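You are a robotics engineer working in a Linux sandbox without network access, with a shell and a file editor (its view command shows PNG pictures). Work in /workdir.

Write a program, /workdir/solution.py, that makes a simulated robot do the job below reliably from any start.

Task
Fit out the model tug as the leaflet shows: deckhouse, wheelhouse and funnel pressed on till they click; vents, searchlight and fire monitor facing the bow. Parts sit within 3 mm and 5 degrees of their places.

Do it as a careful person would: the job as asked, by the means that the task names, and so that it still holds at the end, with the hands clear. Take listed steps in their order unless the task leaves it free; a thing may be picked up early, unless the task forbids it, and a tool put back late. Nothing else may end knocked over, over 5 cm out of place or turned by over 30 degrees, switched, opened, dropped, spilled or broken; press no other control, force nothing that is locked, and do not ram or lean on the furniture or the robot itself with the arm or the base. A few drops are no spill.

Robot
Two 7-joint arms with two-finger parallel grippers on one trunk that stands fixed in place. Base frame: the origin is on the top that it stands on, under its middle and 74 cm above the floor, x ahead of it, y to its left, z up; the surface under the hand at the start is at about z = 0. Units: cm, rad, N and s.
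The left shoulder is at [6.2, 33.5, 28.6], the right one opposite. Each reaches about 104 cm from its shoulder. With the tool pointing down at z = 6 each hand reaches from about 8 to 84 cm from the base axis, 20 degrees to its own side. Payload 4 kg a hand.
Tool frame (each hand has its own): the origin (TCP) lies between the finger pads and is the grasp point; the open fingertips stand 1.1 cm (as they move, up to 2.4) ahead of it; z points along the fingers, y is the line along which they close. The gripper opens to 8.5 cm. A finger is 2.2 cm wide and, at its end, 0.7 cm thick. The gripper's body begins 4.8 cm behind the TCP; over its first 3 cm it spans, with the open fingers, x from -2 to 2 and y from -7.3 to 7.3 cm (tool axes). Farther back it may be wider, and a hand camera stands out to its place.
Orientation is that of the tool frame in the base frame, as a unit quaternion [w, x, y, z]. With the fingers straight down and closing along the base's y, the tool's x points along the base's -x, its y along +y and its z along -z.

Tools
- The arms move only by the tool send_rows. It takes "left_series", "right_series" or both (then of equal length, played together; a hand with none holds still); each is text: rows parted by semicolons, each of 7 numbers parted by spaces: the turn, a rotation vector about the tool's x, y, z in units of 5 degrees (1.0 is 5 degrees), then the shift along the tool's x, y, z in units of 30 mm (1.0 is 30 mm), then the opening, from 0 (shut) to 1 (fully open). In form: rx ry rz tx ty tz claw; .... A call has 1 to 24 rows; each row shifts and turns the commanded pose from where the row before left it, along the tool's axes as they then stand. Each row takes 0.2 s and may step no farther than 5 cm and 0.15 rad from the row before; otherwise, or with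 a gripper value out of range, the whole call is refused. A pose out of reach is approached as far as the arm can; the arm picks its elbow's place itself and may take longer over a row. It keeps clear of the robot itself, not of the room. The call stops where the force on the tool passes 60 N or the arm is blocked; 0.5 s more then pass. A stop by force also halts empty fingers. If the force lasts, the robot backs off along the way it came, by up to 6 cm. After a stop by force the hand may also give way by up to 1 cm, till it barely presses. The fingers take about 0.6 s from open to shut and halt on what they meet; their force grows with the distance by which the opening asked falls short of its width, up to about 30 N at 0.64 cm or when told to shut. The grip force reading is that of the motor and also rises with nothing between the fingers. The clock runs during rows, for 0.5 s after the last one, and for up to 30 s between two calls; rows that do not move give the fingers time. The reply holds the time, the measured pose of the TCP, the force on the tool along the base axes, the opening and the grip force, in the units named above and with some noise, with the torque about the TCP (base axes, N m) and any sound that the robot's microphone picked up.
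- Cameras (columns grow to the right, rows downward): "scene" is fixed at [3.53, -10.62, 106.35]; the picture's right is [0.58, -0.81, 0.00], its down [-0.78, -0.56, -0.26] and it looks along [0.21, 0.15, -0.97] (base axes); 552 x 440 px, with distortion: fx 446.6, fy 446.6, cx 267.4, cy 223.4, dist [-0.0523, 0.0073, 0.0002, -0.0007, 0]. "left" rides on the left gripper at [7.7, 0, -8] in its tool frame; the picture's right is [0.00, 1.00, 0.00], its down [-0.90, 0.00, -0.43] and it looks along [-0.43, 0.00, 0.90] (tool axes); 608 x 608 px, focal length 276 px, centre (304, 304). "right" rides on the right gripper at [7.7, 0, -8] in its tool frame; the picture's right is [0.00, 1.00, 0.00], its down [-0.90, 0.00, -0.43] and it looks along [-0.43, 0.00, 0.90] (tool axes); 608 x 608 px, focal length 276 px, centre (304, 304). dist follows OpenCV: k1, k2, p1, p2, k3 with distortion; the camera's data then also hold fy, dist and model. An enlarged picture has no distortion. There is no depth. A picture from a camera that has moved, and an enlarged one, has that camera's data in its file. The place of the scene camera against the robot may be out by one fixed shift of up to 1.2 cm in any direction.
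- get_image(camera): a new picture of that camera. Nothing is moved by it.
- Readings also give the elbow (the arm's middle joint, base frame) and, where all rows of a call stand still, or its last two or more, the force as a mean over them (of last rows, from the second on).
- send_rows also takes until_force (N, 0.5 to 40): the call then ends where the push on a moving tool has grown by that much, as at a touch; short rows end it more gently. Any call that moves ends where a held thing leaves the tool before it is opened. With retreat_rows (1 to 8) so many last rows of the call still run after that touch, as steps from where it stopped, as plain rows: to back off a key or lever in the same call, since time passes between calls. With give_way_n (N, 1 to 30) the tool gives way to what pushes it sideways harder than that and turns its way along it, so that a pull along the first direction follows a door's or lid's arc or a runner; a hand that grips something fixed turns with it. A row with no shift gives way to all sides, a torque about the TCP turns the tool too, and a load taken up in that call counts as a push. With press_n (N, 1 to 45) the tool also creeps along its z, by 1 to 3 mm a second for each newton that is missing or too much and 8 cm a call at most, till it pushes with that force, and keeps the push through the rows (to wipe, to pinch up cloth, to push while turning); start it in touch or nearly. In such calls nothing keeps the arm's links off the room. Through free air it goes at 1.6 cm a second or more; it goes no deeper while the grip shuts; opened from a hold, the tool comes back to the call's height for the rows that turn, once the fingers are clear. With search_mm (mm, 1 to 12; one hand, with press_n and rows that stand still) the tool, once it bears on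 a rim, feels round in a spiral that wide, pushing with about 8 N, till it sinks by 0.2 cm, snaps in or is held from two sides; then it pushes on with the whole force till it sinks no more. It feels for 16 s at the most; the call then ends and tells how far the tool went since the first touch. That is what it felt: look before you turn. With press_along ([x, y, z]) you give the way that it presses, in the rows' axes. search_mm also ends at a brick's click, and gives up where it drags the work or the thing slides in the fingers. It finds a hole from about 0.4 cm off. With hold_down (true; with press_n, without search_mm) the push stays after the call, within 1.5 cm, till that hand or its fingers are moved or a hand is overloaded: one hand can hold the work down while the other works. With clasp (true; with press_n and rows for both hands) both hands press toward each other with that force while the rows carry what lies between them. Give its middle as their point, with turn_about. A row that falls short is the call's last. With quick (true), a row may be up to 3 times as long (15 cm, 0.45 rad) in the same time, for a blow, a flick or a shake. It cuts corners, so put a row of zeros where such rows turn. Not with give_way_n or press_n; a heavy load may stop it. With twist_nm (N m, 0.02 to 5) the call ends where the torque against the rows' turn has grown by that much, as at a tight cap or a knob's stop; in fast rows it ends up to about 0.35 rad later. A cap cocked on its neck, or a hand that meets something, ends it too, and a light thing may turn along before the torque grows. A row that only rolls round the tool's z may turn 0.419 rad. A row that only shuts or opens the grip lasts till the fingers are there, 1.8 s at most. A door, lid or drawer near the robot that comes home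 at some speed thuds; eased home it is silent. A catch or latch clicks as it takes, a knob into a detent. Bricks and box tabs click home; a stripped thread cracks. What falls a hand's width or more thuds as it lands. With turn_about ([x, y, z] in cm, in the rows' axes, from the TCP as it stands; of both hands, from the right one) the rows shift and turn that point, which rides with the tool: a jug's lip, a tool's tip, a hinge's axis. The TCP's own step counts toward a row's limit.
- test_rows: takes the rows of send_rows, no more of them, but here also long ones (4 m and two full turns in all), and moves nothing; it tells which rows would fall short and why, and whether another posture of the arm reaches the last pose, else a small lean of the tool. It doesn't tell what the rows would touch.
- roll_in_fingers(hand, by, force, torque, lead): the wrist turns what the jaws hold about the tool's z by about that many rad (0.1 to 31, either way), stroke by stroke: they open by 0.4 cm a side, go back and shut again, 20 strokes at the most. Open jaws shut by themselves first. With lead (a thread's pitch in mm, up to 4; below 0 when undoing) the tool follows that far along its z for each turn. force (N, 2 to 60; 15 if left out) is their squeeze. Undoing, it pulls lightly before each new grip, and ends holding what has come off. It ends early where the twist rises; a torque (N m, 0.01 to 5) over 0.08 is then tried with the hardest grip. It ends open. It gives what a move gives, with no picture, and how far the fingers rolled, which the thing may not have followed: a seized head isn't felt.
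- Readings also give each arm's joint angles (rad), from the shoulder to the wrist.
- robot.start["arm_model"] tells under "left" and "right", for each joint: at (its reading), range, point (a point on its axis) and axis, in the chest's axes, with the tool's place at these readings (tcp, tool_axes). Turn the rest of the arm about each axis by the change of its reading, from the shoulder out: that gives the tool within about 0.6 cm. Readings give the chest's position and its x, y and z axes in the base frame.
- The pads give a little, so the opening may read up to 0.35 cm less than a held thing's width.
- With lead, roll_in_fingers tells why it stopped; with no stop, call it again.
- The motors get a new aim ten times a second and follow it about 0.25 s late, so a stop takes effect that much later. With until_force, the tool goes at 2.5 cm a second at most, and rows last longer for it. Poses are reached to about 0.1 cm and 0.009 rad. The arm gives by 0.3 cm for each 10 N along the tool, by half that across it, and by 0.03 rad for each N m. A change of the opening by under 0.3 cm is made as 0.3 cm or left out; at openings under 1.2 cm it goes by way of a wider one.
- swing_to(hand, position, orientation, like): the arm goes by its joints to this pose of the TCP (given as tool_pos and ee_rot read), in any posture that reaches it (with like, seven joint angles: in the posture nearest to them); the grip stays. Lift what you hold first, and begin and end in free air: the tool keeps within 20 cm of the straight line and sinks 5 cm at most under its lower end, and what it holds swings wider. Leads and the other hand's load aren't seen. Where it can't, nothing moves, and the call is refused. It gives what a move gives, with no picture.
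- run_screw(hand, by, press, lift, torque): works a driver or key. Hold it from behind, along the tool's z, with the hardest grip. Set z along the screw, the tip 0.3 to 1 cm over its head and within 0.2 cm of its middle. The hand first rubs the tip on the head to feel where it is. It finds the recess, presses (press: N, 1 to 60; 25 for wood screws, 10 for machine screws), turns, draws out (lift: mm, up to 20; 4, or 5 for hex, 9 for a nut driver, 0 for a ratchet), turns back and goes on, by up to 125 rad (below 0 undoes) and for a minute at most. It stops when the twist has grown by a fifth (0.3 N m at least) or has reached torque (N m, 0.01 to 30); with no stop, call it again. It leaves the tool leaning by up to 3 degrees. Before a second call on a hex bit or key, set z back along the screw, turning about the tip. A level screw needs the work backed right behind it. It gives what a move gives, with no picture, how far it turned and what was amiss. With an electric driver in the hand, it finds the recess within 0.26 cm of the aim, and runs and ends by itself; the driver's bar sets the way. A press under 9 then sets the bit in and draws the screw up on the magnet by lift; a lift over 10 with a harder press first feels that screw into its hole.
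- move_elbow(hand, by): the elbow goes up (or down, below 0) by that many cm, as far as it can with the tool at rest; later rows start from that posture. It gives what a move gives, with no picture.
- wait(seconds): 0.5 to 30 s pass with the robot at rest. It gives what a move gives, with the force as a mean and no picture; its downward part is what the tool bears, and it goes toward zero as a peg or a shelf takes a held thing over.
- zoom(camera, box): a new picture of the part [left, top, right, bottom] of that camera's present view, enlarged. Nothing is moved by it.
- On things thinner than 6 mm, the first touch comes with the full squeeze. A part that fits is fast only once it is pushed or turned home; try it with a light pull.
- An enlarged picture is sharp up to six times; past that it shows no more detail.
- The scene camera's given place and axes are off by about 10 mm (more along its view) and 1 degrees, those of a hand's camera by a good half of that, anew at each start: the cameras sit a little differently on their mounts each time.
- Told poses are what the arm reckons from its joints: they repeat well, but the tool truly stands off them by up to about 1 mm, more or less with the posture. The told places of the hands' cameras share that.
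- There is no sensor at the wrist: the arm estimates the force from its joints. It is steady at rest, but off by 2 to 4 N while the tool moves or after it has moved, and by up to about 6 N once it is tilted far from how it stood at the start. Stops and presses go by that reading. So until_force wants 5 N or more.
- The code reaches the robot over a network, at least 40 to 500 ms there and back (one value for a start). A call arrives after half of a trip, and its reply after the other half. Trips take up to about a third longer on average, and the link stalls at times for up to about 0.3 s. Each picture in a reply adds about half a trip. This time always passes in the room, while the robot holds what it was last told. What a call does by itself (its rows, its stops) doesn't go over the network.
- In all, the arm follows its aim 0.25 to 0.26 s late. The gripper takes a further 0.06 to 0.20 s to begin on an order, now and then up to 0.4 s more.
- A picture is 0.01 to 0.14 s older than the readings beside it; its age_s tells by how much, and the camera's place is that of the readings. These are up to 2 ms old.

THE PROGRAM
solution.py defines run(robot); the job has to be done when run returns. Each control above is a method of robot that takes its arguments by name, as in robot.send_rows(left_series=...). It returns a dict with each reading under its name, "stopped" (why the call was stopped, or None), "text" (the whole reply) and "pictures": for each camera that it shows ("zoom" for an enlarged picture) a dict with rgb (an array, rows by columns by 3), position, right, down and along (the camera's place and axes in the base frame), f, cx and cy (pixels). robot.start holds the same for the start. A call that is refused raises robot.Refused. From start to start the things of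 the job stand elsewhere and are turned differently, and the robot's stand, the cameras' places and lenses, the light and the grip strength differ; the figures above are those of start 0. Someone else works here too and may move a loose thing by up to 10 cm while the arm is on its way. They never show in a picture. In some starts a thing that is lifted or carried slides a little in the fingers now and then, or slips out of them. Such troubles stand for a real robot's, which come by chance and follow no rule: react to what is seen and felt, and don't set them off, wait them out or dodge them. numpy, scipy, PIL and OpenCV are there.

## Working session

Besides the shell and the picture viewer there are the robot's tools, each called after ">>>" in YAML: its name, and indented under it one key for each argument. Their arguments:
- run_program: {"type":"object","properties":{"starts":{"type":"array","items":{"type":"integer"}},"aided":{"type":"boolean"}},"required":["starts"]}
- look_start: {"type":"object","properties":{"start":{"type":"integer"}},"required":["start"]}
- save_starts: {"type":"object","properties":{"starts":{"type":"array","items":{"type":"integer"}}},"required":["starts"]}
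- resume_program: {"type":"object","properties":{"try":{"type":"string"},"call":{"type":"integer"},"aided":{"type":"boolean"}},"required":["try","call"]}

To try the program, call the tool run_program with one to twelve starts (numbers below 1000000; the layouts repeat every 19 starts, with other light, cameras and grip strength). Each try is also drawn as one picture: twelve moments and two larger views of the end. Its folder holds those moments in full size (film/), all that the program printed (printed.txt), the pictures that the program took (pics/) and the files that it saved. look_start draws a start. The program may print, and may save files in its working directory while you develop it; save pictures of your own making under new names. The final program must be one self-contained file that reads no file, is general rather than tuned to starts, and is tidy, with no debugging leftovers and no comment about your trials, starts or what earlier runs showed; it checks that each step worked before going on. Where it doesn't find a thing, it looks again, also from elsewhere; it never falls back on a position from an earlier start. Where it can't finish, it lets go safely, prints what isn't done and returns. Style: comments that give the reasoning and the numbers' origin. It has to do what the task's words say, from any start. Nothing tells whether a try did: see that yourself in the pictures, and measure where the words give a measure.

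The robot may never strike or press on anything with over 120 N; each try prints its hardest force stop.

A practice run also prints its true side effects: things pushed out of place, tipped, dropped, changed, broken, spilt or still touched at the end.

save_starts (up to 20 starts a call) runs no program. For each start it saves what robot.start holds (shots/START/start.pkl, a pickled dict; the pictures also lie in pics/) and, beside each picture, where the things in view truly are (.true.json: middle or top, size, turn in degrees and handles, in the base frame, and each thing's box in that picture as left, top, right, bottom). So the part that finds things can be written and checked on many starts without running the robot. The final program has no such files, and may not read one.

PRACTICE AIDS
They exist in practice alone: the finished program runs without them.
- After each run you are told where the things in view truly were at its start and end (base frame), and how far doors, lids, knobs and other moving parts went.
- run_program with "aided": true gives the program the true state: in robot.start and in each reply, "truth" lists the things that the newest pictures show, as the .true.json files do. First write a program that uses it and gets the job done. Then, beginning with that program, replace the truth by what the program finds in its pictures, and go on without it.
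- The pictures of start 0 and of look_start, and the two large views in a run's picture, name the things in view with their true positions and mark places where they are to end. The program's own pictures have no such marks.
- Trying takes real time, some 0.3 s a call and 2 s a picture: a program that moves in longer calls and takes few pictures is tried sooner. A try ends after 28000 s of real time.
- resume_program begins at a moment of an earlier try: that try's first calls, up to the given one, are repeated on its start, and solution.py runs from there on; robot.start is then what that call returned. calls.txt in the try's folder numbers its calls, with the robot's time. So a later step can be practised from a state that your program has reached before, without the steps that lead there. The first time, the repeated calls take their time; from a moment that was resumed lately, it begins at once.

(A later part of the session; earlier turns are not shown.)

```bash
cd /workdir/dev; cat src/50_arm.py src/55_kit.py
```

```text
# ---------------------------------------------------------------- arms

class Setback(Exception):
    """A step did not work."""


def wrapped(angles):
    return (angles + np.pi) % (2 * np.pi) - np.pi


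def between(first, second, share):
    pose = turn(share * turn_between(first, second)) @ first
    pose[:3, 3] = first[:3, 3] + share * (second[:3, 3] - first[:3, 3])
    return pose


def steps_along(poses, length, swing):
    """The poses after the first, with more between them so that no step is longer or turns more than given."""
    steps = []
    for first, second in zip(poses, poses[1:]):
        count = max(norm(second[:3, 3] - first[:3, 3]) / length, norm(turn_between(first, second)) / swing, 1)
        steps += [between(first, second, share) for share in np.linspace(0, 1, int(np.ceil(count)) + 1)[1:]]
    return steps


def stitched(tiles):
    """One picture from overlapping enlargements of one view. Each has its own exposure."""
    centres = np.array([(tile["cx"], tile["cy"]) for tile in tiles])
    corners = centres.max(0) - centres
    side = len(tiles[0]["rgb"])
    size = tuple(int(n) + side for n in corners.max(0))
    ramp = np.minimum(np.arange(1, side + 1), np.arange(side, 0, -1)).astype(np.float32)
    total, weights = np.zeros((size[1], size[0], 3), np.float32), np.full((size[1], size[0], 1), 1e-9, np.float32)
    for tile, corner in zip(tiles, corners):
        move = np.column_stack([np.eye(2), corner])
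        rgb = cv2.warpAffine(np.asarray(tile["rgb"], np.float32), move, size, borderMode=cv2.BORDER_REPLICATE)
        weight = cv2.warpAffine(np.outer(ramp, ramp), move, size)[..., None]
        shared = (np.minimum(weight, weights) > 1)[..., 0]
        if shared.any():
            rgb *= (total[shared] / weights[shared]).sum(0) / (rgb[shared].sum(0) + 1)
        total += rgb * weight
        weights += weight
    return dict(tiles[0], rgb=total / weights, cx=centres[:, 0].max(), cy=centres[:, 1].max())


class Arm:
    UPPER_ARM, FOREARM, HAND = 42.1, 31.4, 31.0  # between the joints of the robot's arm model

    def __init__(self, robot, side):
        self.robot, self.side = robot, side
        self.sign = 1 if side == "left" else -1
        joints = np.array(robot.start["arm_model"][side]["point"]) + robot.start["chest position"]
        self.shoulder = np.append(joints[0, :2], joints[1, 2])
        self.lens = robot.start["pictures"][side]
        self.mount_error = np.eye(4)
        self.biases = []  # by which the told places of the camera disagreed with those of the tool
        # The camera's colour cast is that of the light, nearly grey pixels: mostly the table.
        pixels = np.asarray(self.lens["rgb"], np.float32)[::4, ::4].reshape(-1, 3) + 1
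        pixels = pixels[pixels.mean(1) >= np.median(pixels.mean(1))]
        pixels /= pixels.mean(1, keepdims=True)
        self.white = np.median(pixels[np.ptp(pixels, axis=1) <= max(0.22, np.ptp(pixels, axis=1).min())], axis=0)
        self.clicks = 0
        self.read(robot.start)
        self.opening = min(self.width, FULLY_OPEN)

    def read(self, reply):
        self.reply = reply
        self.pose = shift(reply[self.side + "_tool_pos"])
        self.pose[:3, :3] = Rotation.from_quat(np.roll(reply[self.side + "_ee_rot"], -1)).as_matrix()
        self.width = reply[self.side + "_grip_width"]
        self.clicks += "snap" in reply["text"].partition("heard:")[2].split("\n")[0]

    def wrist(self, pose):
        return pose[:3, 3] - self.HAND * pose[:3, 2] - self.shoulder

    def posture(self, pose):
        """The joint angles for a pose, with the elbow straight above the line from shoulder to wrist."""
        x, y, z = self.wrist(pose)
        upper, fore = self.UPPER_ARM, self.FOREARM
        elbow = np.arccos(np.clip((x * x + y * y + z * z - upper ** 2 - fore ** 2) / (2 * upper * fore), -1, 1))
        lean = np.arctan2(np.hypot(x, y), z) - np.arctan2(fore * np.sin(elbow), upper + fore * np.cos(elbow))
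        heading = np.arctan2(y, x)
        hand = turn(-Y * (lean + elbow)) @ turn(-Z * heading) @ pose
        way = np.arctan2(hand[1, 2], hand[0, 2])
        twist = wrapped(2 * way) / 2  # the wrist bends to both sides
        bend = np.arccos(np.clip(hand[2, 2], -1, 1)) * np.cos(way - twist)
        roll = np.arctan2(hand[0, 1] - hand[1, 0], -hand[0, 0] - hand[1, 1])
        return np.array([-heading, lean, 0, elbow, twist, bend, roll - twist]) * ([self.sign, 1] * 4)[:7]

    def has_room(self, pose):
        """Whether the elbow can bend to this pose, and the wrist stays off the walls and the shelf."""
        x, y, z = self.wrist(pose) + self.shoulder
        return 25 < norm(self.wrist(pose)) < 71 and x < BACK_WALL - 6 and y > RIGHT_WALL + 6 and (z < 58 or x < 35.5)

    def strain(self, pose):
        """A cost for a pose: the last joint near the end of its range, or the wrist bent through straight."""
        twist, bend, roll = self.posture(pose)[4:]
        return 0.05 * abs(roll) + 3 * max(abs(wrapped(roll)) - 2.6, 0) + 0.3 * twist ** 2 + min(max(0.1 - bend, 0) * 4, 1)

    def series(self, poses):
        """The rows, as the robot takes them, that lead from where the tool is through these poses."""
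        rows = []
        for before, pose in zip([self.pose] + poses, poses):
            step = inv(before) @ pose
            row = [*turn_between(np.eye(4), step) / (5 * DEG), *step[:3, 3] / 3, self.opening / FULLY_OPEN]
            rows.append(" ".join(f"{number:.5f}" for number in row))
        return {self.side + "_series": "; ".join(rows)}

    def reaches(self, poses):
        try:
            return "fall short" not in self.robot.test_rows(**self.series(poses))["text"]
        except self.robot.Refused:
            return False

    def go(self, poses, speed=20.0, rest=0, **feeling):
        """Go straight from pose to pose (cm/s) and rest for some rows. Tells whether nothing stopped that."""
        steps = steps_along([self.pose] + poses, 0.2 * speed, min(0.14, 0.012 * speed))
        steps += ([self.pose] + steps)[-1:] * rest
        for first in range(0, len(steps), 24):
            self.read(self.robot.send_rows(**self.series(steps[first:first + 24]), **feeling))
            if self.reply["stopped"]:
                return False
        return True

    def distance(self, pose):
        return norm((pose - self.pose)[:3, 3])

    def trim(self, pose):
        """Go exactly to a near pose. The arm ignores changes under 0.1 cm, so it comes down onto it by a longer step."""
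        for _ in range(4):
            if self.distance(pose) > 0.04 or norm(turn_between(self.pose, pose)) > 0.006:
                self.go([shift(0.4 * Z) @ pose, pose], 10, rest=1)

    def grip(self, opening):
        self.opening = min(opening, FULLY_OPEN)
        self.go([], rest=3)

    def press_down(self, force, rows, **feeling):
        self.go([], rest=rows, press_n=force, press_along=(-self.pose[2, :3]).tolist(), **feeling)

    def raise_elbow(self):
        """Left to itself the elbow wanders sideways, in the end as far as the wall."""
        sideways = unit(np.cross(self.wrist(self.pose), Z))
        if abs((self.reply[self.side + "_elbow"] - self.shoulder) @ sideways) > 4:
            self.read(self.robot.move_elbow(hand=self.side, by=5))

    def swing(self, pose):
        """Go by the joints, into the posture with the elbow up, where it is clear of the room."""
        quaternion = np.roll(Rotation.from_matrix(pose[:3, :3]).as_quat(), 1)
        self.read(self.robot.swing_to(hand=self.side, position=pose[:3, 3].tolist(),
                                      orientation=quaternion.tolist(), like=self.posture(pose).clip(-3, 3).tolist()))

    def look(self, points, detail=0.0):
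        """A view of the region round some points: one enlargement, or several for a detail in pixels per cm."""
        seen = apply(inv(self.pose @ MOUNT @ self.mount_error), points)
        full = len(self.lens["rgb"])
        pixels = np.clip(full / 2 + self.lens["f"] * seen[:, :2] / np.maximum(seen[:, 2:], 1), 0, full)
        low, high = pixels.min(0), pixels.max(0)
        side = min((high - low).max() + 1, full * self.lens["f"] / max(seen[:, 2].mean() * detail, 1))
        side = int(np.clip(side, full / 6 + 1, full))  # sharp up to six times
        counts = np.ceil(np.maximum(high - low - side, 0) / (0.92 * side)).astype(int) + 1
        slack = np.maximum(side - (high - low), 0) / 2
        corners = grid(*map(np.linspace, low - slack, high + slack - side, counts)).clip(0, full - side).astype(int)
        tiles = [self.robot.zoom(camera=self.side, box=[left, top, left + side, top + side])["pictures"]["zoom"]
                 for left, top in corners.tolist()]
        picture = stitched(tiles)
        self.biases.append(picture["position"] - (self.pose @ MOUNT)[:3, 3])
        picture.update(rgb=picture["rgb"] / self.white, position=picture["position"] - np.median(self.biases, axis=0))
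        view = View(picture, np.clip(self.width, 0, FULLY_OPEN))
        view.camera = view.told @ self.mount_error
        return view
# ---------------------------------------------------------------- what is where

# These come on board B, and are looked for on its side first.
ON_THE_RIGHT = ("windlass", "wheelhouse", "roof", "fire monitor", "searchlight", "mast")
UPPER_DECK, TOP_DECK = DECK + 2.4, DECK + 5.8  # the tops of the deckhouse and of the roof


class Thing:
    def __init__(self, name, shape, pose=None):
        self.name, self.shape, self.pose = name, shape, pose

    @property
    def centre(self):
        return apply(self.pose, self.shape.centre)

    @property
    def top(self):
        return apply(self.pose, self.shape.corners)[:, 2].max()


class Part(Thing):
    """A part of the kit.

    seat is its place in the hull's frame, and ways tells how many turns about the vertical look
    alike there. Each hold names the axis along which the fingers close, the height at which they
    pinch, how far their tips should reach past that, and a cost.
    """

    def __init__(self, name, solids, seat, ways, holds, clicks=False, rolls=False):
        super().__init__(name, Shape(solids))
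        self.seats = [shift(seat) @ turn(Z * 2 * np.pi * way / ways) for way in range(ways)]
        self.holds, self.clicks, self.rolls = holds, clicks, rolls
        self.most_lean = (18 if clicks else 34) * DEG  # of the hand that fits it: a hard push is best made straight
        self.side = "right" if name in ON_THE_RIGHT else "left"
        self.aboard = None  # its pose in the hull's frame, once it is fitted
        self.bad_grips = []


def kit():
    """The parts in the leaflet's order. The seats are those of the pegs that its arrows point at."""
    vent_holds = [(X, 2.4, 1.0, 0), (Y, 2.4, 1.0, 0.8)]
    around = [apply(turn(Z * step * np.pi / 6), X) for step in range(6)]
    return [Part("deckhouse", deckhouse(), (0.4, 0, DECK), 1, [(Y, 1.9, 1.1, 0)], clicks=True),
            Part("windlass", windlass(), (10.1, 0, DECK), 2, [(X, 0.7, 0.5, 0), (Y, 0.7, 0.5, 0.3)]),
            Part("winch", winch(), (-7.9, 0, DECK), 2, [(Y, 0.7, 0.5, 0), (X, 0.7, 0.5, 0.3)]),
            Part("lifeboat", lifeboat(), (-11.3, 0, DECK), 2, [(X, 1.6, 0.7, 0), (Y, 1.6, 0.7, 2)]),
            Part("flagstaff", flagstaff(), (-13.9, 0, DECK), 1, [(Y, 1.15, 0.7, 0)], rolls=True),
            Part("port vent", vent(), (-4.5, 1.4, UPPER_DECK), 1, vent_holds, rolls=True),
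            Part("starboard vent", vent(), (-4.5, -1.4, UPPER_DECK), 1, vent_holds, rolls=True),
            Part("funnel", funnel(), (-1.6, 0, UPPER_DECK), 12, [(axis, 3.4, 1.4, 0) for axis in around], clicks=True, rolls=True),
            Part("wheelhouse", wheelhouse(), (4.3, 0, UPPER_DECK), 1, [(Y, 1.8, 1.1, 0), (X, 1.8, 0.8, 0.2)], clicks=True),
            Part("roof", roof(), (4.3, 0, UPPER_DECK + 2.4), 1, [(Y, 0.65, 0.45, 0), (X, 0.65, 0.45, 0.2)]),
            Part("fire monitor", monitor(), (4.6, 1.2, TOP_DECK), 1, [(Y, 0.75, 0.5, 0)], rolls=True),
            Part("searchlight", searchlight(), (4.6, -1.2, TOP_DECK), 1, [(X, 1.8, 0.8, 0), (Y, 1.8, 0.8, 0.8)], rolls=True),
            Part("mast", mast(), (1.3, 0, UPPER_DECK), 2, [(X, 5.9, 0.9, 0), (Y, 1.4, 0.7, 1)], rolls=True)]


def gap(shape, pose, things, limit=1.0):
    """How far, up to a limit, a shape stays from the table and from some things."""
    least = min(limit, apply(pose, shape.corners)[:, 2].min())
    for thing in things:
        if least > 0 and norm(thing.centre - apply(pose, shape.centre)) < shape.radius + thing.shape.radius + limit:
            relative = inv(thing.pose) @ pose
            least = min(thing.shape.distance(apply(relative, shape.cloud), least).min(),
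                        shape.distance(apply(inv(relative), thing.shape.cloud), least).min())
    return least


class Bench:
    """All that stands on the table, as far as it has been found."""
    CORNER, SIZE = np.array([-20, -80]), (110, 170)  # of the maps of the table, in cells of 1 cm

    def __init__(self):
        self.hull = Thing("hull", Shape(*hull(), spacing=0.15))
        self.boards = {"left": Thing("left board", Shape(board([(0, 0.2), (6.2, 0.2), (6.6, -6.3)]), spacing=0.25)),
                       "right": Thing("right board", Shape(board([(-6.2, 0), (0, 0), (6.2, 0)]), spacing=0.25))}
        self.label = Shape(label(), spacing=0.5)
        self.leaflet = Thing("leaflet", Shape(*leaflet(), spacing=0.5))
        self.basket = Thing("basket", Shape(*basket(), spacing=0.5))
        self.trunk = Thing("trunk", trunk(), np.eye(4))
        self.parts = kit()

    def things(self, *apart_from):
        everything = [*self.boards.values(), *self.parts, self.hull, self.leaflet, self.basket, self.trunk]
        return [thing for thing in everything if thing.pose is not None and thing not in apart_from]

    def fitted(self):
        return [part for part in self.parts if part.aboard is not None]

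    def loose(self):
        return [part for part in self.parts if part.aboard is None and part.pose is not None]

    def ship_top(self):
        return max(thing.top for thing in [self.hull] + self.fitted())

    def beneath(self, spot):
        """What a part at about this height may lie on besides the table, each with the level of its top."""
        if spot[2] < DECK:
            return [(board, BOARD) for board in self.boards.values() if board.pose is not None]
        tops = {"hull": DECK, "deckhouse": UPPER_DECK, "wheelhouse": UPPER_DECK + 2.4, "roof": TOP_DECK}
        return [(thing, tops[thing.name]) for thing in [self.hull] + self.fitted() if thing.name in tops]

    def move_ship(self, pose):
        self.hull.pose = pose
        for part in self.fitted():
            part.pose = pose @ part.aboard

    def stage(self, views, *apart_from):
        """Tell views what is known to stand in them. Of the boards, only the labels can be taken for a part."""
        boards = self.boards.values()
        for view in views:
            view.stage([(self.label if thing in boards else thing.shape, thing.pose) for thing in self.things(*apart_from)])

    @classmethod
    def cells(cls, points):
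        return tuple(np.clip(np.round(points[:, :2] - cls.CORNER).astype(int), 0, np.array(cls.SIZE) - 1).T)

    def heights(self, *apart_from):
        heights = np.zeros(self.SIZE, np.float32)
        for thing in self.things(*apart_from):
            points = apply(thing.pose, thing.shape.cloud)
            np.maximum.at(heights, self.cells(points), points[:, 2])
        return heights

    def skyline(self, floor, *apart_from):
        """The heights that a travelling hand stays above: a floor, 2 cm from everything, and the walls."""
        heights = np.maximum(cv2.dilate(self.heights(*apart_from), np.ones((5, 5), np.uint8)) + 2, floor)
        heights[BACK_WALL - self.CORNER[0]:] = heights[:, :RIGHT_WALL - self.CORNER[1]] = 99
        return heights

    def free_spots(self, arm, part):
        """A few level places within easy reach, as far from other things as may be."""
        heights = self.heights(part)
        room = cv2.distanceTransform((heights < BOARD + 0.8).astype(np.uint8), cv2.DIST_L2, 5).ravel()
        footprint = np.ones((2 * int(min(part.shape.radius, 3) + 1) + 1,) * 2, np.uint8)
        level = (cv2.dilate(heights, footprint) - cv2.erode(heights, footprint) < 0.15).ravel()
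        places = np.column_stack([grid(*map(range, self.SIZE)) + self.CORNER, heights.ravel()])
        merit = np.minimum(room, 9) - 0.25 * norm(places - (34, 24 * arm.sign, 0), axis=1)
        merit[~level | (room < part.shape.radius + 1) | (norm((places - arm.shoulder)[:, :2], axis=1) < 25)] = -99
        spots = []
        while len(spots) < 5 and merit.max() > -3:
            spots.append(places[merit.argmax()])
            merit[norm(places - spots[-1], axis=1) < 6] = -99
        return spots
```

```bash
cd /workdir/dev; cat src/60_plan.py
```

```text
# ---------------------------------------------------------------- choosing a grip and a way

Grip = namedtuple("Grip", "cost tool width")  # tool: the tool's pose in the part's frame
Move = namedtuple("Move", "arm part grip spare target final")  # spare: how much wider than the part the fingers come
LET_GO, SET_FREE = 0.6, 1.6  # how much wider than a part the fingers open to leave it, aboard and on the table
LIFT = 3.5  # straight up, off any peg or edge, before a part is carried away
EMPTY_FLOOR = 13  # an empty hand travels above the tallest part, wherever that may stand
MOST_LEAN = 58 * DEG
FLIPS = (np.eye(4), turn(Z * np.pi))  # a grip is the same with the hand turned round


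def lean(tool):
    return float(np.arccos(np.clip(-tool[2, 2], -1, 1)))


def heading(tool):
    """Where the camera's side of the hand points, once the hand is set upright."""
    x = (tip_onto(tool[:3, 2], -Z) @ tool)[:3, 0]
    return np.arctan2(x[1], x[0])


def upright_tool(position, way):
    return shift(position) @ turn(Z * (way + np.pi)) @ DOWN


def backed(tool, distance):
    return tool @ shift(-distance * Z)


def standoff(part, grip):
    """How far the tool has to back off until its fingertips are clear of the part."""
    return fingertip(grip.width) - apply(inv(grip.tool), part.shape.corners)[:, 2].min() + 1.0


def routes(arm, start, end, skyline, points):
    """Ways from pose to pose that keep some points of the tool frame above the skyline.

    They go round the arm's foot. The first turns the hand the way that its last joint allows, the second the other way.
    """
    (r0, a0), (r1, a1) = ((np.hypot(x, y), np.arctan2(y, x)) for x, y, _ in (pose[:3, 3] - arm.shoulder for pose in (start, end)))
    first = heading(start)
    spin = wrapped(heading(end) - a1) - wrapped(first - a0) + a1 - a0
    # Where the way bulges out under the shelf, it keeps the wrist below that.
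    ceiling = 26 if max(r0, r1) * np.cos(np.clip(0, *sorted((a0, a1)))) > 29 else 99
    for spin in (spin, spin - np.copysign(2 * np.pi, spin)):
        count = int(max(norm(end[:3, 3] - start[:3, 3]) / 3, abs(spin) / 0.25, angle(start[:3, 2], end[:3, 2]) / 0.1)) + 2
        poses = []
        for share in np.linspace(0, 1, count):
            radius, around = r0 + share * (r1 - r0), a0 + share * (a1 - a0)
            blend = start + share * (end - start)
            position = (*(arm.shoulder[:2] + radius * np.array([np.cos(around), np.sin(around)])), min(blend[2, 3], ceiling))
            poses.append(shift(position) @ tip_onto(-Z, unit(blend[:3, 2])) @ upright_tool(0, first + share * spin))
        clouds = [apply(pose, points) for pose in poses]
        lifts = np.array([max((skyline[Bench.cells(cloud)] - cloud[:, 2]).max(), 0) for cloud in clouds])
        # It is up one step early, and climbs by no more than 3 cm a step.
        apart = np.abs(np.subtract.outer(np.arange(count), np.arange(count)))
        lifts = (lifts - 3 * np.maximum(apart - 1, 0)).max(1)
        poses = [shift(lift * Z) @ pose for lift, pose in zip(lifts, poses)]
        if lifts.max() < 30 and all(arm.has_room(pose) for pose in poses[1:]):
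            yield poses + [end]


def thinned(route):
    """At most nine poses of a route, with its first and last stretch: for asking the robot about it."""
    return [route[i] for i in np.unique(np.linspace(0, len(route) - 2, 8).round().astype(int))] + route[-1:]


def clearance(grip, up, floor):
    """How far the hand stays over a floor. Both the way up and the floor's level are in the part's frame."""
    return (apply(grip.tool, gripper(round(grip.width, 1)).corners) @ up).min() - floor


def fitting_grips(part):
    """The grips by which a part can be put on its seat."""
    for axis, height, reach, cost in part.holds:
        for pitch in DEG * np.arange(-32, 33, 8):
            pinch = frame(np.cross(axis, -Z), axis, -Z, height * Z) @ turn(Y * pitch)
            x, y, z = apply(inv(pinch), part.shape.cloud).T
            for depth, aside in grid(np.linspace(reach, 0.3, 2 + int(reach / 0.6)), (0, -0.4, 0.4, -0.8, 0.8)):
                held = y[(abs(x - aside) < PAD_HALF_WIDTH) & (z < depth) & (z > depth - PAD_LENGTH)]
                width = np.ptp(held)
                tool = pinch @ shift((aside, held.min() + width / 2, depth - fingertip(width)))
                for flip in FLIPS:
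                    yield Grip(cost + 0.5 * abs(pitch) + 1 - depth / reach + abs(aside), tool @ flip, width)


def any_grips(part, closings):
    """The grips, closing along one of some directions, at which the pads meet a part squarely at opposite places."""
    every = len(part.shape.skin) // 3000 + 1
    skin, normals, up = part.shape.skin[::every], part.shape.skin_normals[::every], part.pose[2, :3]
    for closing in (closing for closing in closings if abs(closing @ up) < 0.75):
        level, facing = unit(np.cross(up, closing)), normals @ closing
        for pitch in DEG * np.arange(-56, 57, 8):
            pinch = frame(level, closing, np.cross(level, closing), skin.mean(0)) @ turn(Y * pitch)
            x, y, z = (points := apply(inv(pinch), skin)).T
            asides = np.linspace(x.min() - 0.6, x.max() + 0.6, 13)
            for aside, depth in grid(asides, np.linspace(z.min() + 0.4, z.max() + 0.3, 6 + int(np.ptp(z)))):
                inset = np.minimum(PAD_HALF_WIDTH - abs(x - aside), depth - z)
                between_pads = (inset > -0.08) & (z > depth - PAD_LENGTH)
                if not between_pads.any():
                    continue
                low, high = y[between_pads].min(), y[between_pads].max()
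                sides = [between_pads & (inset > 0.15) & side
                         for side in ((y < low + 0.08) & (facing < -0.85), (y > high - 0.08) & (facing > 0.85))]
                if not (sides[0].any() and sides[1].any() and 0.2 < high - low < 7):
                    continue
                tool = pinch @ shift((aside, (low + high) / 2, depth - fingertip(high - low)))
                first, second = (points[side][::side.sum() // 40 + 1, ::2] for side in sides)
                skew = cdist(first, second).min() / (high - low)
                if skew < 0.3:
                    # Best are deep grips on faces that lie flat against the pads, near the part's middle.
                    cost = sum(5 * (1 - abs(facing[side]).max()) + max(0.7 - inset[side].max(), 0) for side in sides)
                    cost += 3 * skew + 0.2 * norm(first.mean(0)) + 0.3 / (high - low)
                    for flip in FLIPS:
                        yield Grip(cost, tool @ flip, high - low)


def square_closings(part):
    """The part's own axes; and, since a round one may lie on any side, the level direction across it."""
    up = part.pose[2, :3]
    return [X, Y, Z] + ([unit(np.cross(Z, up))] if part.rolls and abs(up[2]) < 0.9 else [])


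def oblique_closings(part):
    return [apply(turn(Z * way) @ turn(Y * slope), X) @ part.pose[:3, :3]
            for way, slope in DEG * grid(range(0, 180, 15), (0, -18, 18))]


def tightness(part, grip, pose, spare, others):
    """A cost for how near the hand comes to other things as it takes or leaves a part there; None if too near."""
    tool, shut, opened = pose @ grip.tool, gripper(round(grip.width, 1)), gripper(round(grip.width + spare, 1))
    itself = [Thing(part.name, part.shape, pose)]
    retreat = [(opened, backed(tool, back)) for back in (0, 1, 2.2, standoff(part, grip))]
    least = 0.6
    for hand, where in retreat + [(shut, shift(lift * Z) @ tool) for lift in (0, 1.5, 3.5)]:
        least = gap(hand, where, others, least)
        if least < 0.06:
            return None
    # Behind the fingers the hand's shape is known less well.
    if gap(hand_body(), tool, others + itself) < 0.7 or any(gap(hand, where, itself, 0.1) < 0.04 for hand, where in retreat):
        return None
    return 0.12 / least - 0.2


def pickup(bench, arm, part, grip):
    """A cost for taking a part by a grip, and the spare opening that there is room for; None if it cannot be done."""
    tool = part.pose @ grip.tool
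    if all(map(arm.has_room, (tool, backed(tool, standoff(part, grip)), shift(LIFT * Z) @ tool))):
        for spare, extra in ((1.5, 0), (0.9, 0.4), (0.5, 1.2)):
            cost = tightness(part, grip, part.pose, spare, bench.things(part))
            if cost is not None:
                return cost + extra, spare
    return None


def load_points(part, grip):
    return np.vstack([gripper(round(grip.width, 1)).cloud, apply(inv(grip.tool), part.shape.cloud[::5])])


def can_do(bench, move):
    """Whether the arm gets to the part and from there to the target, by the robot's own judgement."""
    arm, part, grip = move.arm, move.part, move.grip
    take, leave = part.pose @ grip.tool, move.target @ grip.tool
    back = standoff(part, grip)
    for there in routes(arm, arm.pose, backed(take, back), bench.skyline(EMPTY_FLOOR), gripper(FULLY_OPEN).cloud):
        if arm.reaches(thinned(there) + [take]):
            skyline = bench.skyline(bench.ship_top() + 1 if move.final else LIFT, part)
            return any(arm.reaches(thinned(there) + [take] + thinned(onward) + [backed(leave, back)])
                       for onward in routes(arm, take, leave, skyline, load_points(part, grip)))
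    return False


def usable(part, grips, stances, most_lean, most_drop):
    """Pair grips with stances, each a cost and the part's direction that is to point up.

    Gives, cheapest first, rows of cost, grip, that direction, and the height from which the part
    has to drop because a fingertip would meet the floor before it does.
    """
    rows = []
    stances = [(cost, up, (part.shape.corners @ up).min()) for cost, up in stances]
    for grip in grips:
        taking = lean(part.pose @ grip.tool)
        if taking < MOST_LEAN and clearance(grip, part.pose[2, :3], -part.pose[2, 3]) > 0.08:
            failures = sum(norm(grip.tool - bad.tool) < 1 for bad in part.bad_grips)
            for cost, up, floor in stances:
                leaving, drop = angle(-grip.tool[:3, 2], up), max(0.12 - clearance(grip, up, floor), 0)
                if leaving < most_lean and drop <= most_drop:
                    rows.append((grip.cost + cost + failures + taking ** 2 + 2 * leaving ** 2 + 4 * drop, grip, up, drop))
    return sorted(rows, key=lambda row: row[0])


def best_move(bench, arm, part, rows, targets, final=False, wanted=lambda target: True):
    """The cheapest move by one of the usable rows to one of the targets(up, drop), each a cost and a pose.

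    The tests take time, so each is made only when a move has come to be the cheapest without it.
    """
    others, tried, number, asked = bench.things(part), Counter(), itertools.count(), 0
    queue = [(cost + arm.strain(part.pose @ grip.tool), next(number), "take", (grip, up, drop))
             for cost, grip, up, drop in rows if arm.has_room(part.pose @ grip.tool)]
    heapq.heapify(queue)
    while queue and asked < 30:
        cost, _, test, item = heapq.heappop(queue)
        if test == "take":
            grip, up, drop = item
            kind = grip.tool[:3, :3].tobytes() + up.tobytes()
            if (final or tried[kind] < 1 and len(tried) < 12) and (taken := pickup(bench, arm, part, grip)):
                tried[kind] += 1
                for extra, target in targets(up, drop):
                    if arm.has_room(target @ grip.tool):
                        heapq.heappush(queue, (cost + taken[0] + extra + arm.strain(target @ grip.tool), next(number), "leave",
                                               Move(arm, part, grip, taken[1], target, final)))
        elif test == "leave":
            extra = tightness(part, item.grip, item.target, LET_GO if final else SET_FREE, others)
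            if extra is not None:
                heapq.heappush(queue, (cost + extra * final, next(number), "reach", item))
        elif wanted(item.target):
            if can_do(bench, item):
                return item
            asked += 1
    return None


def set_downs(part, spots):
    """Targets for best_move: the part at each of some spots, turned every way."""
    def targets(up, drop):
        turns = headings(12) @ tip_onto(up, Z)[:3, :3]
        return [(0.15 * rank, pose) for rank, spot in enumerate(spots) for pose in resting(part.shape, turns, spot, [spot[2] + drop])]
    return targets


def stances(part):
    """The ways to set a part down that bring it nearer to standing."""
    up = part.pose[2, :3]
    found = [(0, Z)]
    if angle(up, Z) > 125 * DEG:  # too far for one move: onto a side first
        found += [(5, side) for side in (X, Y, -X, -Y)]
    elif angle(up, Z) > 60 * DEG and not part.rolls:  # a squat part drops onto its foot by itself
        found += [(8 * short, apply(turn(short * unit(np.cross(Z, up))), Z)) for short in DEG * np.array([10, 20, 28])]
    return found


def plan(bench, arm, part):
    """The next move for a part: to its seat; else to stand it up; else to where it can be stood up."""
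    seats = [(0, bench.hull.pose @ seat) for seat in part.seats]
    rows = usable(part, fitting_grips(part), [(0, Z)], part.most_lean, 0)
    move = best_move(bench, arm, part, rows, lambda up, drop: seats, final=True)
    if move:
        return move
    rightings = usable(part, any_grips(part, square_closings(part)), stances(part), MOST_LEAN, 0.9)
    move = best_move(bench, arm, part, rightings, set_downs(part, bench.free_spots(arm, part)))
    kinds = list({grip.tool[:3, :3].tobytes(): grip for _, grip, _, _ in rightings[:200][::-1]}.values())

    def can_be_righted(pose):
        return not kinds or any(arm.has_room(backed(pose @ grip.tool, 6)) and arm.strain(pose @ grip.tool) < 0.8
                                and tightness(part, grip, pose, 1.5, bench.things(part)) is not None for grip in kinds)

    return move or plan_aside(bench, arm, part, can_be_righted)


def plan_aside(bench, arm, part, wanted=lambda target: True):
    """A move that takes a part, just as it lies, to where there is room."""
    for closings in (square_closings(part), oblique_closings(part)):
        rows = usable(part, any_grips(part, closings), [(0, Z), (1, part.pose[2, :3])], MOST_LEAN, 0.5)
        move = best_move(bench, arm, part, rows, set_downs(part, bench.free_spots(arm, part)),
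                         wanted=lambda target: target[2, 2] > 0.85 or wanted(target))
        if move:
            return move
    return None
```

```bash
cd /workdir/dev; cat src/70_job.py x_debug.py; cat /tmp/pa.out
```

```text
# ---------------------------------------------------------------- the job

# Where the camera stands (x, y for the left hand) and which way it lies from the fingers while
# it surveys its half of the table. Four headings let the camera's own errors be told apart.
STATIONS = [(32, 37, 90), (40, 22, 0), (32, 14, -90), (22, 22, -170)]
PARK = (31, 47, 90)
LOOSE = [0.25] * 3 + [6 * DEG] * 3  # the spread of a loose part's pose after the search


def convincing(evidence):
    """A thing in its true pose shows well over these shares of its outline and its colours."""
    _, outline, colours = evidence
    return outline > 0.36 and colours > 0.3 and outline + 0.3 * colours > 0.66


def likeliest(shape, views, poses):
    evidence = [support(shape, views, pose) for pose in poses]
    return max(zip(poses, evidence), key=lambda pair: pair[1])


class Job:
    def __init__(self, robot):
        self.robot, self.bench = robot, Bench()
        self.arms = [Arm(robot, "left"), Arm(robot, "right")]
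        self.active = None  # the arm that is not parked

    # ------------------------------------------------------------ getting about

    def station(self, arm, x, y, way, height):
        return upright_tool((x, y * arm.sign, height), way * DEG * arm.sign) @ shift(-MOUNT[0, 3] * X)

    def travel(self, arm, end, part=None, grip=None, rest=2):
        """Go over everything to a pose. An empty hand stays above the tallest part, wherever that may stand."""
        skyline = self.bench.skyline(part)
        points = load_points(part, grip) if part else gripper(FULLY_OPEN).cloud
        ways = list(routes(arm, arm.aim, end, np.maximum(skyline, 5 if part else 13), points))
        for route in ways:
            if arm.reaches(thinned(route)):
                if not arm.go(route, 14 if part else 22, rest):
                    raise Setback(f"the {arm.side} hand was stopped on its way: {arm.reply['stopped']}")
                return
        if part or not ways:
            raise Setback(f"the {arm.side} arm finds no way")
        # The wrist has wound itself up. A swing may sink by 5 cm, so it is made high up.
        arm.go([shift(max(27 - arm.aim[2, 3], 0) * Z) @ arm.aim])
        arm.swing(shift(max(27 - end[2, 3], 0) * Z) @ end)
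        if not arm.go([end], 22, rest) or norm(arm.pose - end) > 0.5:
            raise Setback(f"the {arm.side} arm falls short")

    def use(self, arm):
        """Only one arm is over the table's middle at a time."""
        if self.active not in (arm, None):
            self.travel(self.active, self.station(self.active, *PARK, 32), rest=0)
        self.active = arm
        return arm

    # ------------------------------------------------------------ finding things

    def survey(self, arm):
        arm.opening, views = FULLY_OPEN, []
        for station in STATIONS:
            self.travel(self.use(arm), self.station(arm, *station, 36))
            views.append(arm.look(box((8, 55), sorted((-16 * arm.sign, 55 * arm.sign)), (0, 0)), 16))
        return views

    def find_upright(self, thing, views, spot):
        self.bench.stage(views, thing, *self.bench.parts)
        poses = [settle_level(thing.shape, views, pose, 0.5, 2 * DEG, [0.8, 0.5, 0.3])
                 for pose in search_upright(thing.shape, views, np.array(spot))]
        thing.pose = max(poses, key=lambda pose: sum(support(thing.shape, views, pose)[1:]))

    def get_bearings(self, arm):
        """Find how this hand's camera sits, the big things, and the parts on its side."""
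        bench, views = self.bench, self.survey(arm)
        board, middle = bench.boards[arm.side], np.array([32, 28 * arm.sign, 0])

        # The board's plain outline is caught from afar, though the views disagree by up to 3 cm at first.
        def trial(pose):
            error, (pose,) = calibrate(views, [(board.shape, pose)], np.eye(4), [2.5, 2, 1.5, 1, 0.6, 0.3])
            return support(board.shape, views, pose)[1], error

        guesses = [search_upright(board.shape, [view], middle)[0] for view in views]
        arm.mount_error = trial(max(guesses, key=lambda pose: trial(pose)[0]))[1]
        for thing, spot in ((bench.hull, (28, 0, 0)), (board, middle), (bench.leaflet, (58, 0, 0)), (bench.basket, (42, 58, 0))):
            if thing.pose is None and spot[1] * arm.sign >= 0:
                self.find_upright(thing, views, spot)
        near = []
        for way in (-140, -20, 100):
            self.travel(arm, upright_tool(bench.hull.pose[:3, 3] + 20 * Z, way * DEG * arm.sign) @ shift(-2.5 * X))
            near.append(arm.look(apply(bench.hull.pose, bench.hull.shape.corners)))
        bench.stage(views, *bench.things())
        arm.mount_error, (bench.hull.pose, board.pose) = calibrate(
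            views + near, [(bench.hull.shape, bench.hull.pose), (board.shape, board.pose)], arm.mount_error, [0.8, 0.5, 0.3, 0.2, 0.15])
        if support(bench.hull.shape, views + near, bench.hull.pose)[1] < 0.5:
            raise Setback("the hull is not made out")
        self.find_parts(views, middle, 26, [part for part in bench.parts if part.pose is None and part.side == arm.side])

    def ground(self, spot, reach):
        return [(board.shape, board.pose, BOARD) for board in self.bench.boards.values()
                if board.pose is not None and norm((board.centre - spot)[:2]) < board.shape.radius + reach]

    def find_part(self, part, views, spots):
        """Look for a part near some spots. Tells whether it is there."""
        self.bench.stage(views, part)
        poses = list(search(part.shape, views, spots, self.ground(np.mean(spots, axis=0), 20), 6))
        if part.pose is not None:
            poses.append(part.pose)
        pose, evidence = likeliest(part.shape, views, [settle(part.shape, views, pose, LOOSE, [0.3, 0.2, 0.12]) for pose in poses])
        part.pose = self.at_rest(part, views, pose) if convincing(evidence) else None
        return part.pose is not None

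    def at_rest(self, part, views, pose):
        """The pose made more exact by knowing that the part lies on the table or on a board."""
        if angle(pose[:3, 2], Z) < (6 if part.rolls else 2.5) * DEG:
            pose = about(apply(pose, part.shape.centre), tip_onto(pose[:3, 2], Z)) @ pose
        lowest = apply(pose, part.shape.corners)[:, 2].min()
        level = min((0, BOARD), key=lambda level: abs(level - lowest))
        if abs(level - lowest) < 0.35:
            pose = shift((level - lowest) * Z) @ pose
        return settle_level(part.shape, views, pose, 0.2, 3 * DEG, [0.2, 0.1])

    def find_parts(self, views, middle, reach, parts):
        """Look for parts all over a region: the conspicuous ones first, so that they mislead no other search."""
        for count in (7, 14):
            for part in sorted(parts, key=lambda part: -len(part.shape.skin)):
                if part.pose is None:
                    self.bench.stage(views)
                    self.find_part(part, views, likely_spots(part.shape, views, np.append(middle[:2], 1.8), reach, count))

    def two_views(self, arm, spot, reach, detail=0.0):
        """Views of a spot's surroundings from above, from left and right of it."""
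        outward = (spot - arm.shoulder)[:2]
        over = np.clip(arm.shoulder[:2] + unit(outward) * max(norm(outward), 22), (20, RIGHT_WALL + 18), (44, 55))
        arm.opening, views = FULLY_OPEN, []
        poses = [upright_tool((*over, 22), np.arctan2(outward[1], outward[0])) @ shift(aside * Y) for aside in (-8, 8)]
        for pose in sorted(poses, key=lambda pose: norm(pose - arm.aim)):
            cloud = apply(pose, gripper(FULLY_OPEN).cloud)
            self.travel(arm, shift(np.clip((self.bench.skyline()[Bench.cells(cloud)] - cloud[:, 2]).max(), 0, 4.5) * Z) @ pose)
            views.append(arm.look(spot + box(reach, reach, 0), detail))
        return views

    def examine(self, part):
        """Look at a part where it was last seen, then round about there, then everywhere. Gives the arm for it."""
        if part.pose is not None:
            arm, spot = self.use(self.arms[int(part.centre[1] < 0)]), part.centre
            if self.find_part(part, self.two_views(arm, spot, part.shape.radius + 3), [spot]):
                return arm
            print(f"The {part.name} is not where it was.")
            self.find_parts(self.two_views(arm, spot, part.shape.radius + 12, 18), spot, 13, [part])
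        for arm in sorted(self.arms, key=lambda arm: arm is not self.active):
            if part.pose is None:
                self.find_parts(self.survey(arm), np.array([32, 22 * arm.sign, 0]), 32, [part])
        raise Setback(f"the {part.name} " + ("is not to be seen" if part.pose is None else "lies elsewhere"))

    # ------------------------------------------------------------ handling a part

    def pick(self, move):
        """Take a part and lift it. Gives the grip as it then is."""
        arm, part, grip = move.arm, move.part, move.grip
        arm.opening = min(grip.width + 3, FULLY_OPEN)
        self.travel(arm, backed(part.pose @ grip.tool, standoff(part, grip)))
        view = arm.look(part.centre + 1.2 * part.shape.radius * VIEWPOINTS)
        self.bench.stage([view], part)
        pose = settle_level(part.shape, [view], part.pose, 0.2, 1.5 * DEG, [0.35, 0.2, 0.1])
        if not convincing(support(part.shape, [view], pose)):
            raise Setback(f"the {part.name} does not lie as it did")
        part.pose = pose
        arm.opening = grip.width + move.spare
        arm.go([backed(pose @ grip.tool, standoff(part, grip) - 0.5)], rest=2)
        arm.go([pose @ grip.tool], 2.5, 1, until_force=8)
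        if norm((arm.pose - pose @ grip.tool)[:3, 3]) > 0.35:
            raise Setback(f"the fingers met something on their way to the {part.name}")
        arm.trim(pose @ grip.tool)
        arm.grip(0)
        if abs(arm.width - grip.width) > 0.6:
            raise Setback(f"the fingers closed to {arm.width:.2f} cm on the {part.name}, not to {grip.width:.2f}")
        # The closing fingers centre the part; across them it stays where it was.
        slip = (inv(arm.pose) @ pose @ grip.tool)[:3, 3] * (1, 0, 1)
        grip = grip._replace(tool=grip.tool @ shift(-slip))
        self.held = part
        if not arm.go([shift(3.5 * Z) @ arm.aim], 5, 2):
            raise Setback(f"the {part.name} was not lifted: {arm.reply['stopped']}")
        return self.check_grip(arm, part, grip, self.look_at_load(arm, part, grip))

    def look_at_load(self, arm, part, grip):
        part.pose = arm.pose @ inv(grip.tool)
        view = arm.look(part.centre + (part.shape.radius + 0.5) * VIEWPOINTS)
        self.bench.stage([view], part)
        return view

    def check_grip(self, arm, part, grip, view):
        """The grip as a view shows it. The pads leave the part free to slide and to pitch, and a round one to roll."""
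        tool = view.hand[1]
        pose = tool @ inv(grip.tool)
        spread = [0.1, 0.1, 0.06, DEG, 1.5 * DEG, (6 if part.rolls else 2) * DEG]
        pose = settle(part.shape, [view], pose, spread, [0.35, 0.2, 0.1, 0.06], tool)
        evidence = support(part.shape, [view], pose)
        if not convincing(evidence):
            raise Setback(f"the {part.name} is not in the fingers as it should be")
        part.pose = pose
        return grip._replace(tool=inv(pose) @ tool)

    def see_ship(self, views, spot):
        """Find the ship anew, by what the views show of it near a spot."""
        bench = self.bench
        members = [(bench.hull.shape, np.eye(4))] + [(part.shape, part.aboard) for part in bench.fitted()]
        before, pivot = bench.hull.pose, apply(inv(bench.hull.pose), spot)

        def place(x):
            return [inv(view.camera) @ nudged(before, x, pivot) @ aboard for view in views for _, aboard in members]

        x = fit([(shape, view) for view in views for shape, _ in members], place,
                [0.2, 0.2, 0.03, 0.1 * DEG, 0.1 * DEG, DEG], [0.4, 0.25, 0.12, 0.07], 900)
        bench.move_ship(nudged(before, x, pivot))

    def fit_on(self, move, grip):
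        arm, part, bench = move.arm, move.part, self.bench
        seat = inv(bench.hull.pose) @ move.target
        hover = 2.4
        while gap(part.shape, shift(hover * Z) @ move.target, bench.things(part)) < 0.6:
            hover += 0.4
        self.travel(arm, shift(hover * Z) @ move.target @ grip.tool, part, grip)
        for height in (1.2, 0.95):
            part.pose = arm.pose @ inv(grip.tool)
            view = arm.look(np.vstack([apply(pose, part.shape.corners) for pose in (part.pose, move.target)]
                                      + [move.target[:3, 3] + box(3, 3, 0)]))
            bench.stage([view])
            grip = self.check_grip(arm, part, grip, view)
            bench.stage([view])
            self.see_ship([view], move.target[:3, 3])
            arm.go([shift(height * Z) @ bench.hull.pose @ seat @ grip.tool], 3, 2)
        home = bench.hull.pose @ seat @ grip.tool
        arm.trim(shift(0.95 * Z) @ home)
        down = {"press_along": (-home[2, :3]).tolist()}
        arm.go([shift(-1.3 * Z) @ arm.aim], 0.6, until_force=6)
        if (arm.pose - home)[2, 3] > 0.35:
            arm.go([], rest=2, press_n=10, search_mm=4, **down)
        if part.clicks:
            arm.go([], rest=10, press_n=28, **down)
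        else:
            arm.go([], rest=4, press_n=9, **down)
        self.let_go(arm, part, grip)
        part.pose = bench.hull.pose @ seat
        self.inspect(arm, part, seat)

    def let_go(self, arm, part, grip):
        # The arm gives by 0.3 cm for each 10 N, and would spring down by that when the fingers open.
        arm.go([shift(0.02 * Z) @ arm.pose], rest=1)
        arm.grip(grip.width + LET_GO)
        self.held = None
        arm.go([backed(arm.aim, standoff(part, grip))], 4)

    def inspect(self, arm, part, seat):
        bench = self.bench
        arm.opening = FULLY_OPEN
        views = []
        above = shift((max(apply(thing.pose, thing.shape.corners)[:, 2].max() for thing in bench.fitted() + [part]) + 4 - arm.aim[2, 3]).clip(0) * Z) @ arm.aim
        for aside in (-4, 4):
            arm.go([above, above @ shift((-3, aside, 0))], rest=2)
            views.append(arm.look(part.centre + (part.shape.radius + 1.5) * VIEWPOINTS))
        bench.stage(views)
        self.see_ship(views, part.centre)
        part.pose = settle(part.shape, views, bench.hull.pose @ seat, [0.1, 0.1, 0.3, 3 * DEG, 3 * DEG, 6 * DEG], [0.4, 0.2, 0.1, 0.06])
        off = inv(bench.hull.pose @ seat) @ part.pose
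        part.aboard = seat

    def set_down(self, move, grip):
        arm, part = move.arm, move.part
        self.travel(arm, shift(2 * Z) @ move.target @ grip.tool, part, grip)
        grip = self.check_grip(arm, part, grip, self.look_at_load(arm, part, grip))
        arm.go([shift(0.4 * Z) @ move.target @ grip.tool], 3, 1)
        arm.go([shift(-0.4 * Z) @ move.target @ grip.tool], 0.5, until_force=5)
        self.let_go(arm, part, grip)
        part.pose = move.target

    def advance(self, part):
        arm = self.examine(part)
        move = plan(self.bench, arm, part)
        if not move:
            raise Setback(f"there is no way to take the {part.name}")
        grip = self.pick(move)
        (self.fit_on if move.final else self.set_down)(move, grip)

    def run(self):
        # The shelf hangs over the far side of the table: both wrists come out from under it before they rise.
        for arm in self.arms:
            arm.go([shift((31 - arm.aim[0, 3], 26 * arm.sign - arm.aim[1, 3], 0)) @ arm.aim])
        for arm in self.arms[::-1]:
            arm.swing(self.station(arm, *PARK, 32))
        for arm in self.arms[::-1]:
            self.get_bearings(arm)
        for part in self.bench.parts:
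            for _ in range(4):
                if part.aboard is None:
                    try:
                        self.advance(part)
                    except Setback as setback:
                        print(f"Setback: {setback}.")
                        self.active.grip(min(self.active.width + 1, FULLY_OPEN))
        self.use(None)


def run(robot):
    Job(robot).run()
# ---- development hooks
import pickle,time,sys,traceback
np.set_printoptions(suppress=True,linewidth=220,precision=2)
LOG=open('log.txt','w'); REC=[]; T0=time.time(); JOB=[]
def log(*a): print(*a,file=LOG,flush=True)
def six(T): return f"{T[:3,3]} {(turn_between(np.eye(4),T)/DEG).round(1)}"
def wrap(owner,name):
    def deco(f):
        old=getattr(owner,name) if owner else globals()[name]
        new=lambda *a,**k:f(old,*a,**k)
        setattr(owner,name,new) if owner else globals().__setitem__(name,new)
    return deco
def caller(n=3): return sys._getframe(n).f_code.co_name
NV=[0]; TRUTH=[[]]
@wrap(Arm,'look')
def _(old,a,*x,**k):
    v=old(a,*x,**k); v.n=NV[0]; NV[0]+=1; s=255/max(255,np.percentile(v.rgb,99.95))
    cv2.imwrite(f'v{v.n:03d}.jpg',np.clip(v.rgb*s+.5,0,255).astype('u1')[...,::-1],[cv2.IMWRITE_JPEG_QUALITY,96,cv2.IMWRITE_JPEG_SAMPLING_FACTOR,cv2.IMWRITE_JPEG_SAMPLING_FACTOR_444])
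    REC.append(dict(kind='view',truth=TRUTH[0],n=v.n,f=v.f,centre=v.centre,told=v.told,camera=v.camera,w=a.width,side=a.side,by=caller(),pose=a.pose,q=a.joints,things={t.name:t.pose for t in JOB[0].bench.things()},fitted=[p.name for p in JOB[0].bench.fitted()]))
    return v
@wrap(Arm,'go')
def _(old,a,poses,*x,**k):
    r=old(a,poses,*x,**k); R=a.reply
    extra=[l for l in R['text'].split('\n') if not any(l.startswith(p) for p in ('left_','right_','time_s','chest'))]
    if k.keys()-{'rest'} or R['stopped'] or caller() in('grip','trim','let_go') or R.get('sound'):
        log(f"   go {caller()} t={R['time_s']:.0f} {({q:v for q,v in k.items() if q not in ('press_along','rest')})} p={a.pose[:3,3]} F={a.force.round(0)} w={a.width}",' '.join(extra)[:230])
    return r
@wrap(Arm,'swing')
def _(old,a,p): log('  SWING',a.side,a.joints,a.posture(p)); return old(a,p)
def name_of(shape): return ([t.name for t in [JOB[0].bench.hull]+JOB[0].bench.parts if t.shape is shape]+[None])[0]
@wrap(None,'support')
def _(old,shape,views,pose):
    r=old(shape,views,pose); n=name_of(shape); c=caller()
    if n and c not in('<listcomp>','<lambda>','likeliest'): log(f'  support {c} {n} v{[v.n for v in views]} {np.array(r)}'); REC.append(dict(kind='fit',by=c,name=n,views=[v.n for v in views],pose=pose,ev=r))
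    return r
@wrap(None,'likeliest')
def _(old,shape,views,poses):
    p,r=old(shape,views,poses); n=name_of(shape)
    log(f'  likeliest {caller()} {n} v{[v.n for v in views]} {np.array(r)} c={apply(p,shape.centre)} tilt {angle(p[:3,2],Z)/DEG:.0f} yaw {np.arctan2(p[1,0],p[0,0])/DEG:.0f} low {apply(p,shape.corners)[:,2].min():.2f}'); REC.append(dict(kind='fit',by=caller(),name=n,views=[v.n for v in views],pose=p,ev=r))
    return p,r
@wrap(None,'plan')
def _(old,b,arm,p,*x):
    t=time.time(); m=old(b,arm,p,*x)
    log(f"PLAN {p.name} {arm.side} {time.time()-t:.0f}s at {time.time()-T0:.0f}s",m and f"final={m.final} w={m.grip.width:.2f} y={m.grip.tool[:3,1]} tip={apply(m.grip.tool,fingertip(m.grip.width)*Z)} lean {lean(p.pose@m.grip.tool)/DEG:.0f}->{lean(m.target@m.grip.tool)/DEG:.0f} spare {m.spare} take={(p.pose@m.grip.tool)[:3,3]} leave={(m.target@m.grip.tool)[:3,3]}")
    return m
@wrap(Job,'check_grip')
def _(old,j,arm,part,grip,*x):
    g=old(j,arm,part,grip,*x); c=part.shape.centre
    log('  grip change',apply(inv(g.tool),c)-apply(inv(grip.tool),c),(turn_between(inv(grip.tool),inv(g.tool))/DEG).round(1)); return g
@wrap(Job,'see_ship')
def _(old,j,views,spot):
    b=j.bench.hull.pose; r=old(j,views,spot); a=j.bench.hull.pose
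    log('  ship change',apply(a@inv(b),spot)-spot,(turn_between(b,a)/DEG).round(2)); REC.append(dict(kind='fit',by='see_ship',name='hull',views=[v.n for v in views],pose=a,ev=(0,0,0))); return r
@wrap(Job,'inspect')
def _(old,j,arm,part,seat):
    try: return old(j,arm,part,seat)
    finally:
        if part.pose is not None:
            log('  SEATED',part.name,six(inv(j.bench.hull.pose@seat)@part.pose)); REC.append(dict(kind='fit',by='seated',name=part.name,views=[NV[0]-2,NV[0]-1],pose=part.pose,ev=(0,0,0)))
class Proxy:
    def __init__(s,r): s._r=r
    def __getattr__(s,n):
        v=getattr(s._r,n)
        if n=='zoom':
            def f(**k):
                r=v(**k); TRUTH[0]=r.get('truth') or []; return r
            return f
        return v
def run(robot):
    JOB.append(Job(Proxy(robot)))
    try: JOB[0].run()
    except Exception: log(traceback.format_exc()); print(traceback.format_exc()[-600:])
    pickle.dump(REC,open('rec.pkl','wb')); print(f"{time.time()-T0:.0f}s real")
0: deckh(y) windl<115>(y24,24)<115>(y48,47)<20>(y0,20)(x) winch<104>(y0,0 8s)<104>(y48,56)(y) lifeb<25>(x25,0) flags(y8,8) port (y24,24) starb(y24,24)(x) funne(y~16,16) wheel(x8,8) roof(y) fire (y32,32) searc(x16,16) mast(x)  32s
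3: deckh(y) windl<29>(x24,8) winch(y8,8) lifeb(y) flags(y8,8) port <90>(z24,24T)<90>(x49,42)(x) starb(x) funne(x~) wheel(y) roof<19>(y7,16) fire (y) searc(x) mast(x)  12s
4: deckh(y) windl(x8,8) winch(y16,16t)(y) lifeb(y8,8) flags(y24,24) port (x) starb(y32,32)(x) funne<92> NONE!! wheel(x8,8) roof(y) fire (y8,8) searc(x24,24) mast(x)  45s
11: deckh(y) windl(x16,16) winch<24>(y~24,46 21s)(y) lifeb(x) flags(y8,8) port (x16,16) starb(x8,8) funne(x~) wheel(y) roof<19>(y19,0) fire (y32,32) searc(x) mast(x)  31s
13: deckh(y) windl(x8,8) winch(y)(y) lifeb(x) flags(y32,32) port (x24,24) starb(x) funne(y~) wheel(y) roof(y) fire (y)(y) searc(x) mast(x32,32)  11s
```

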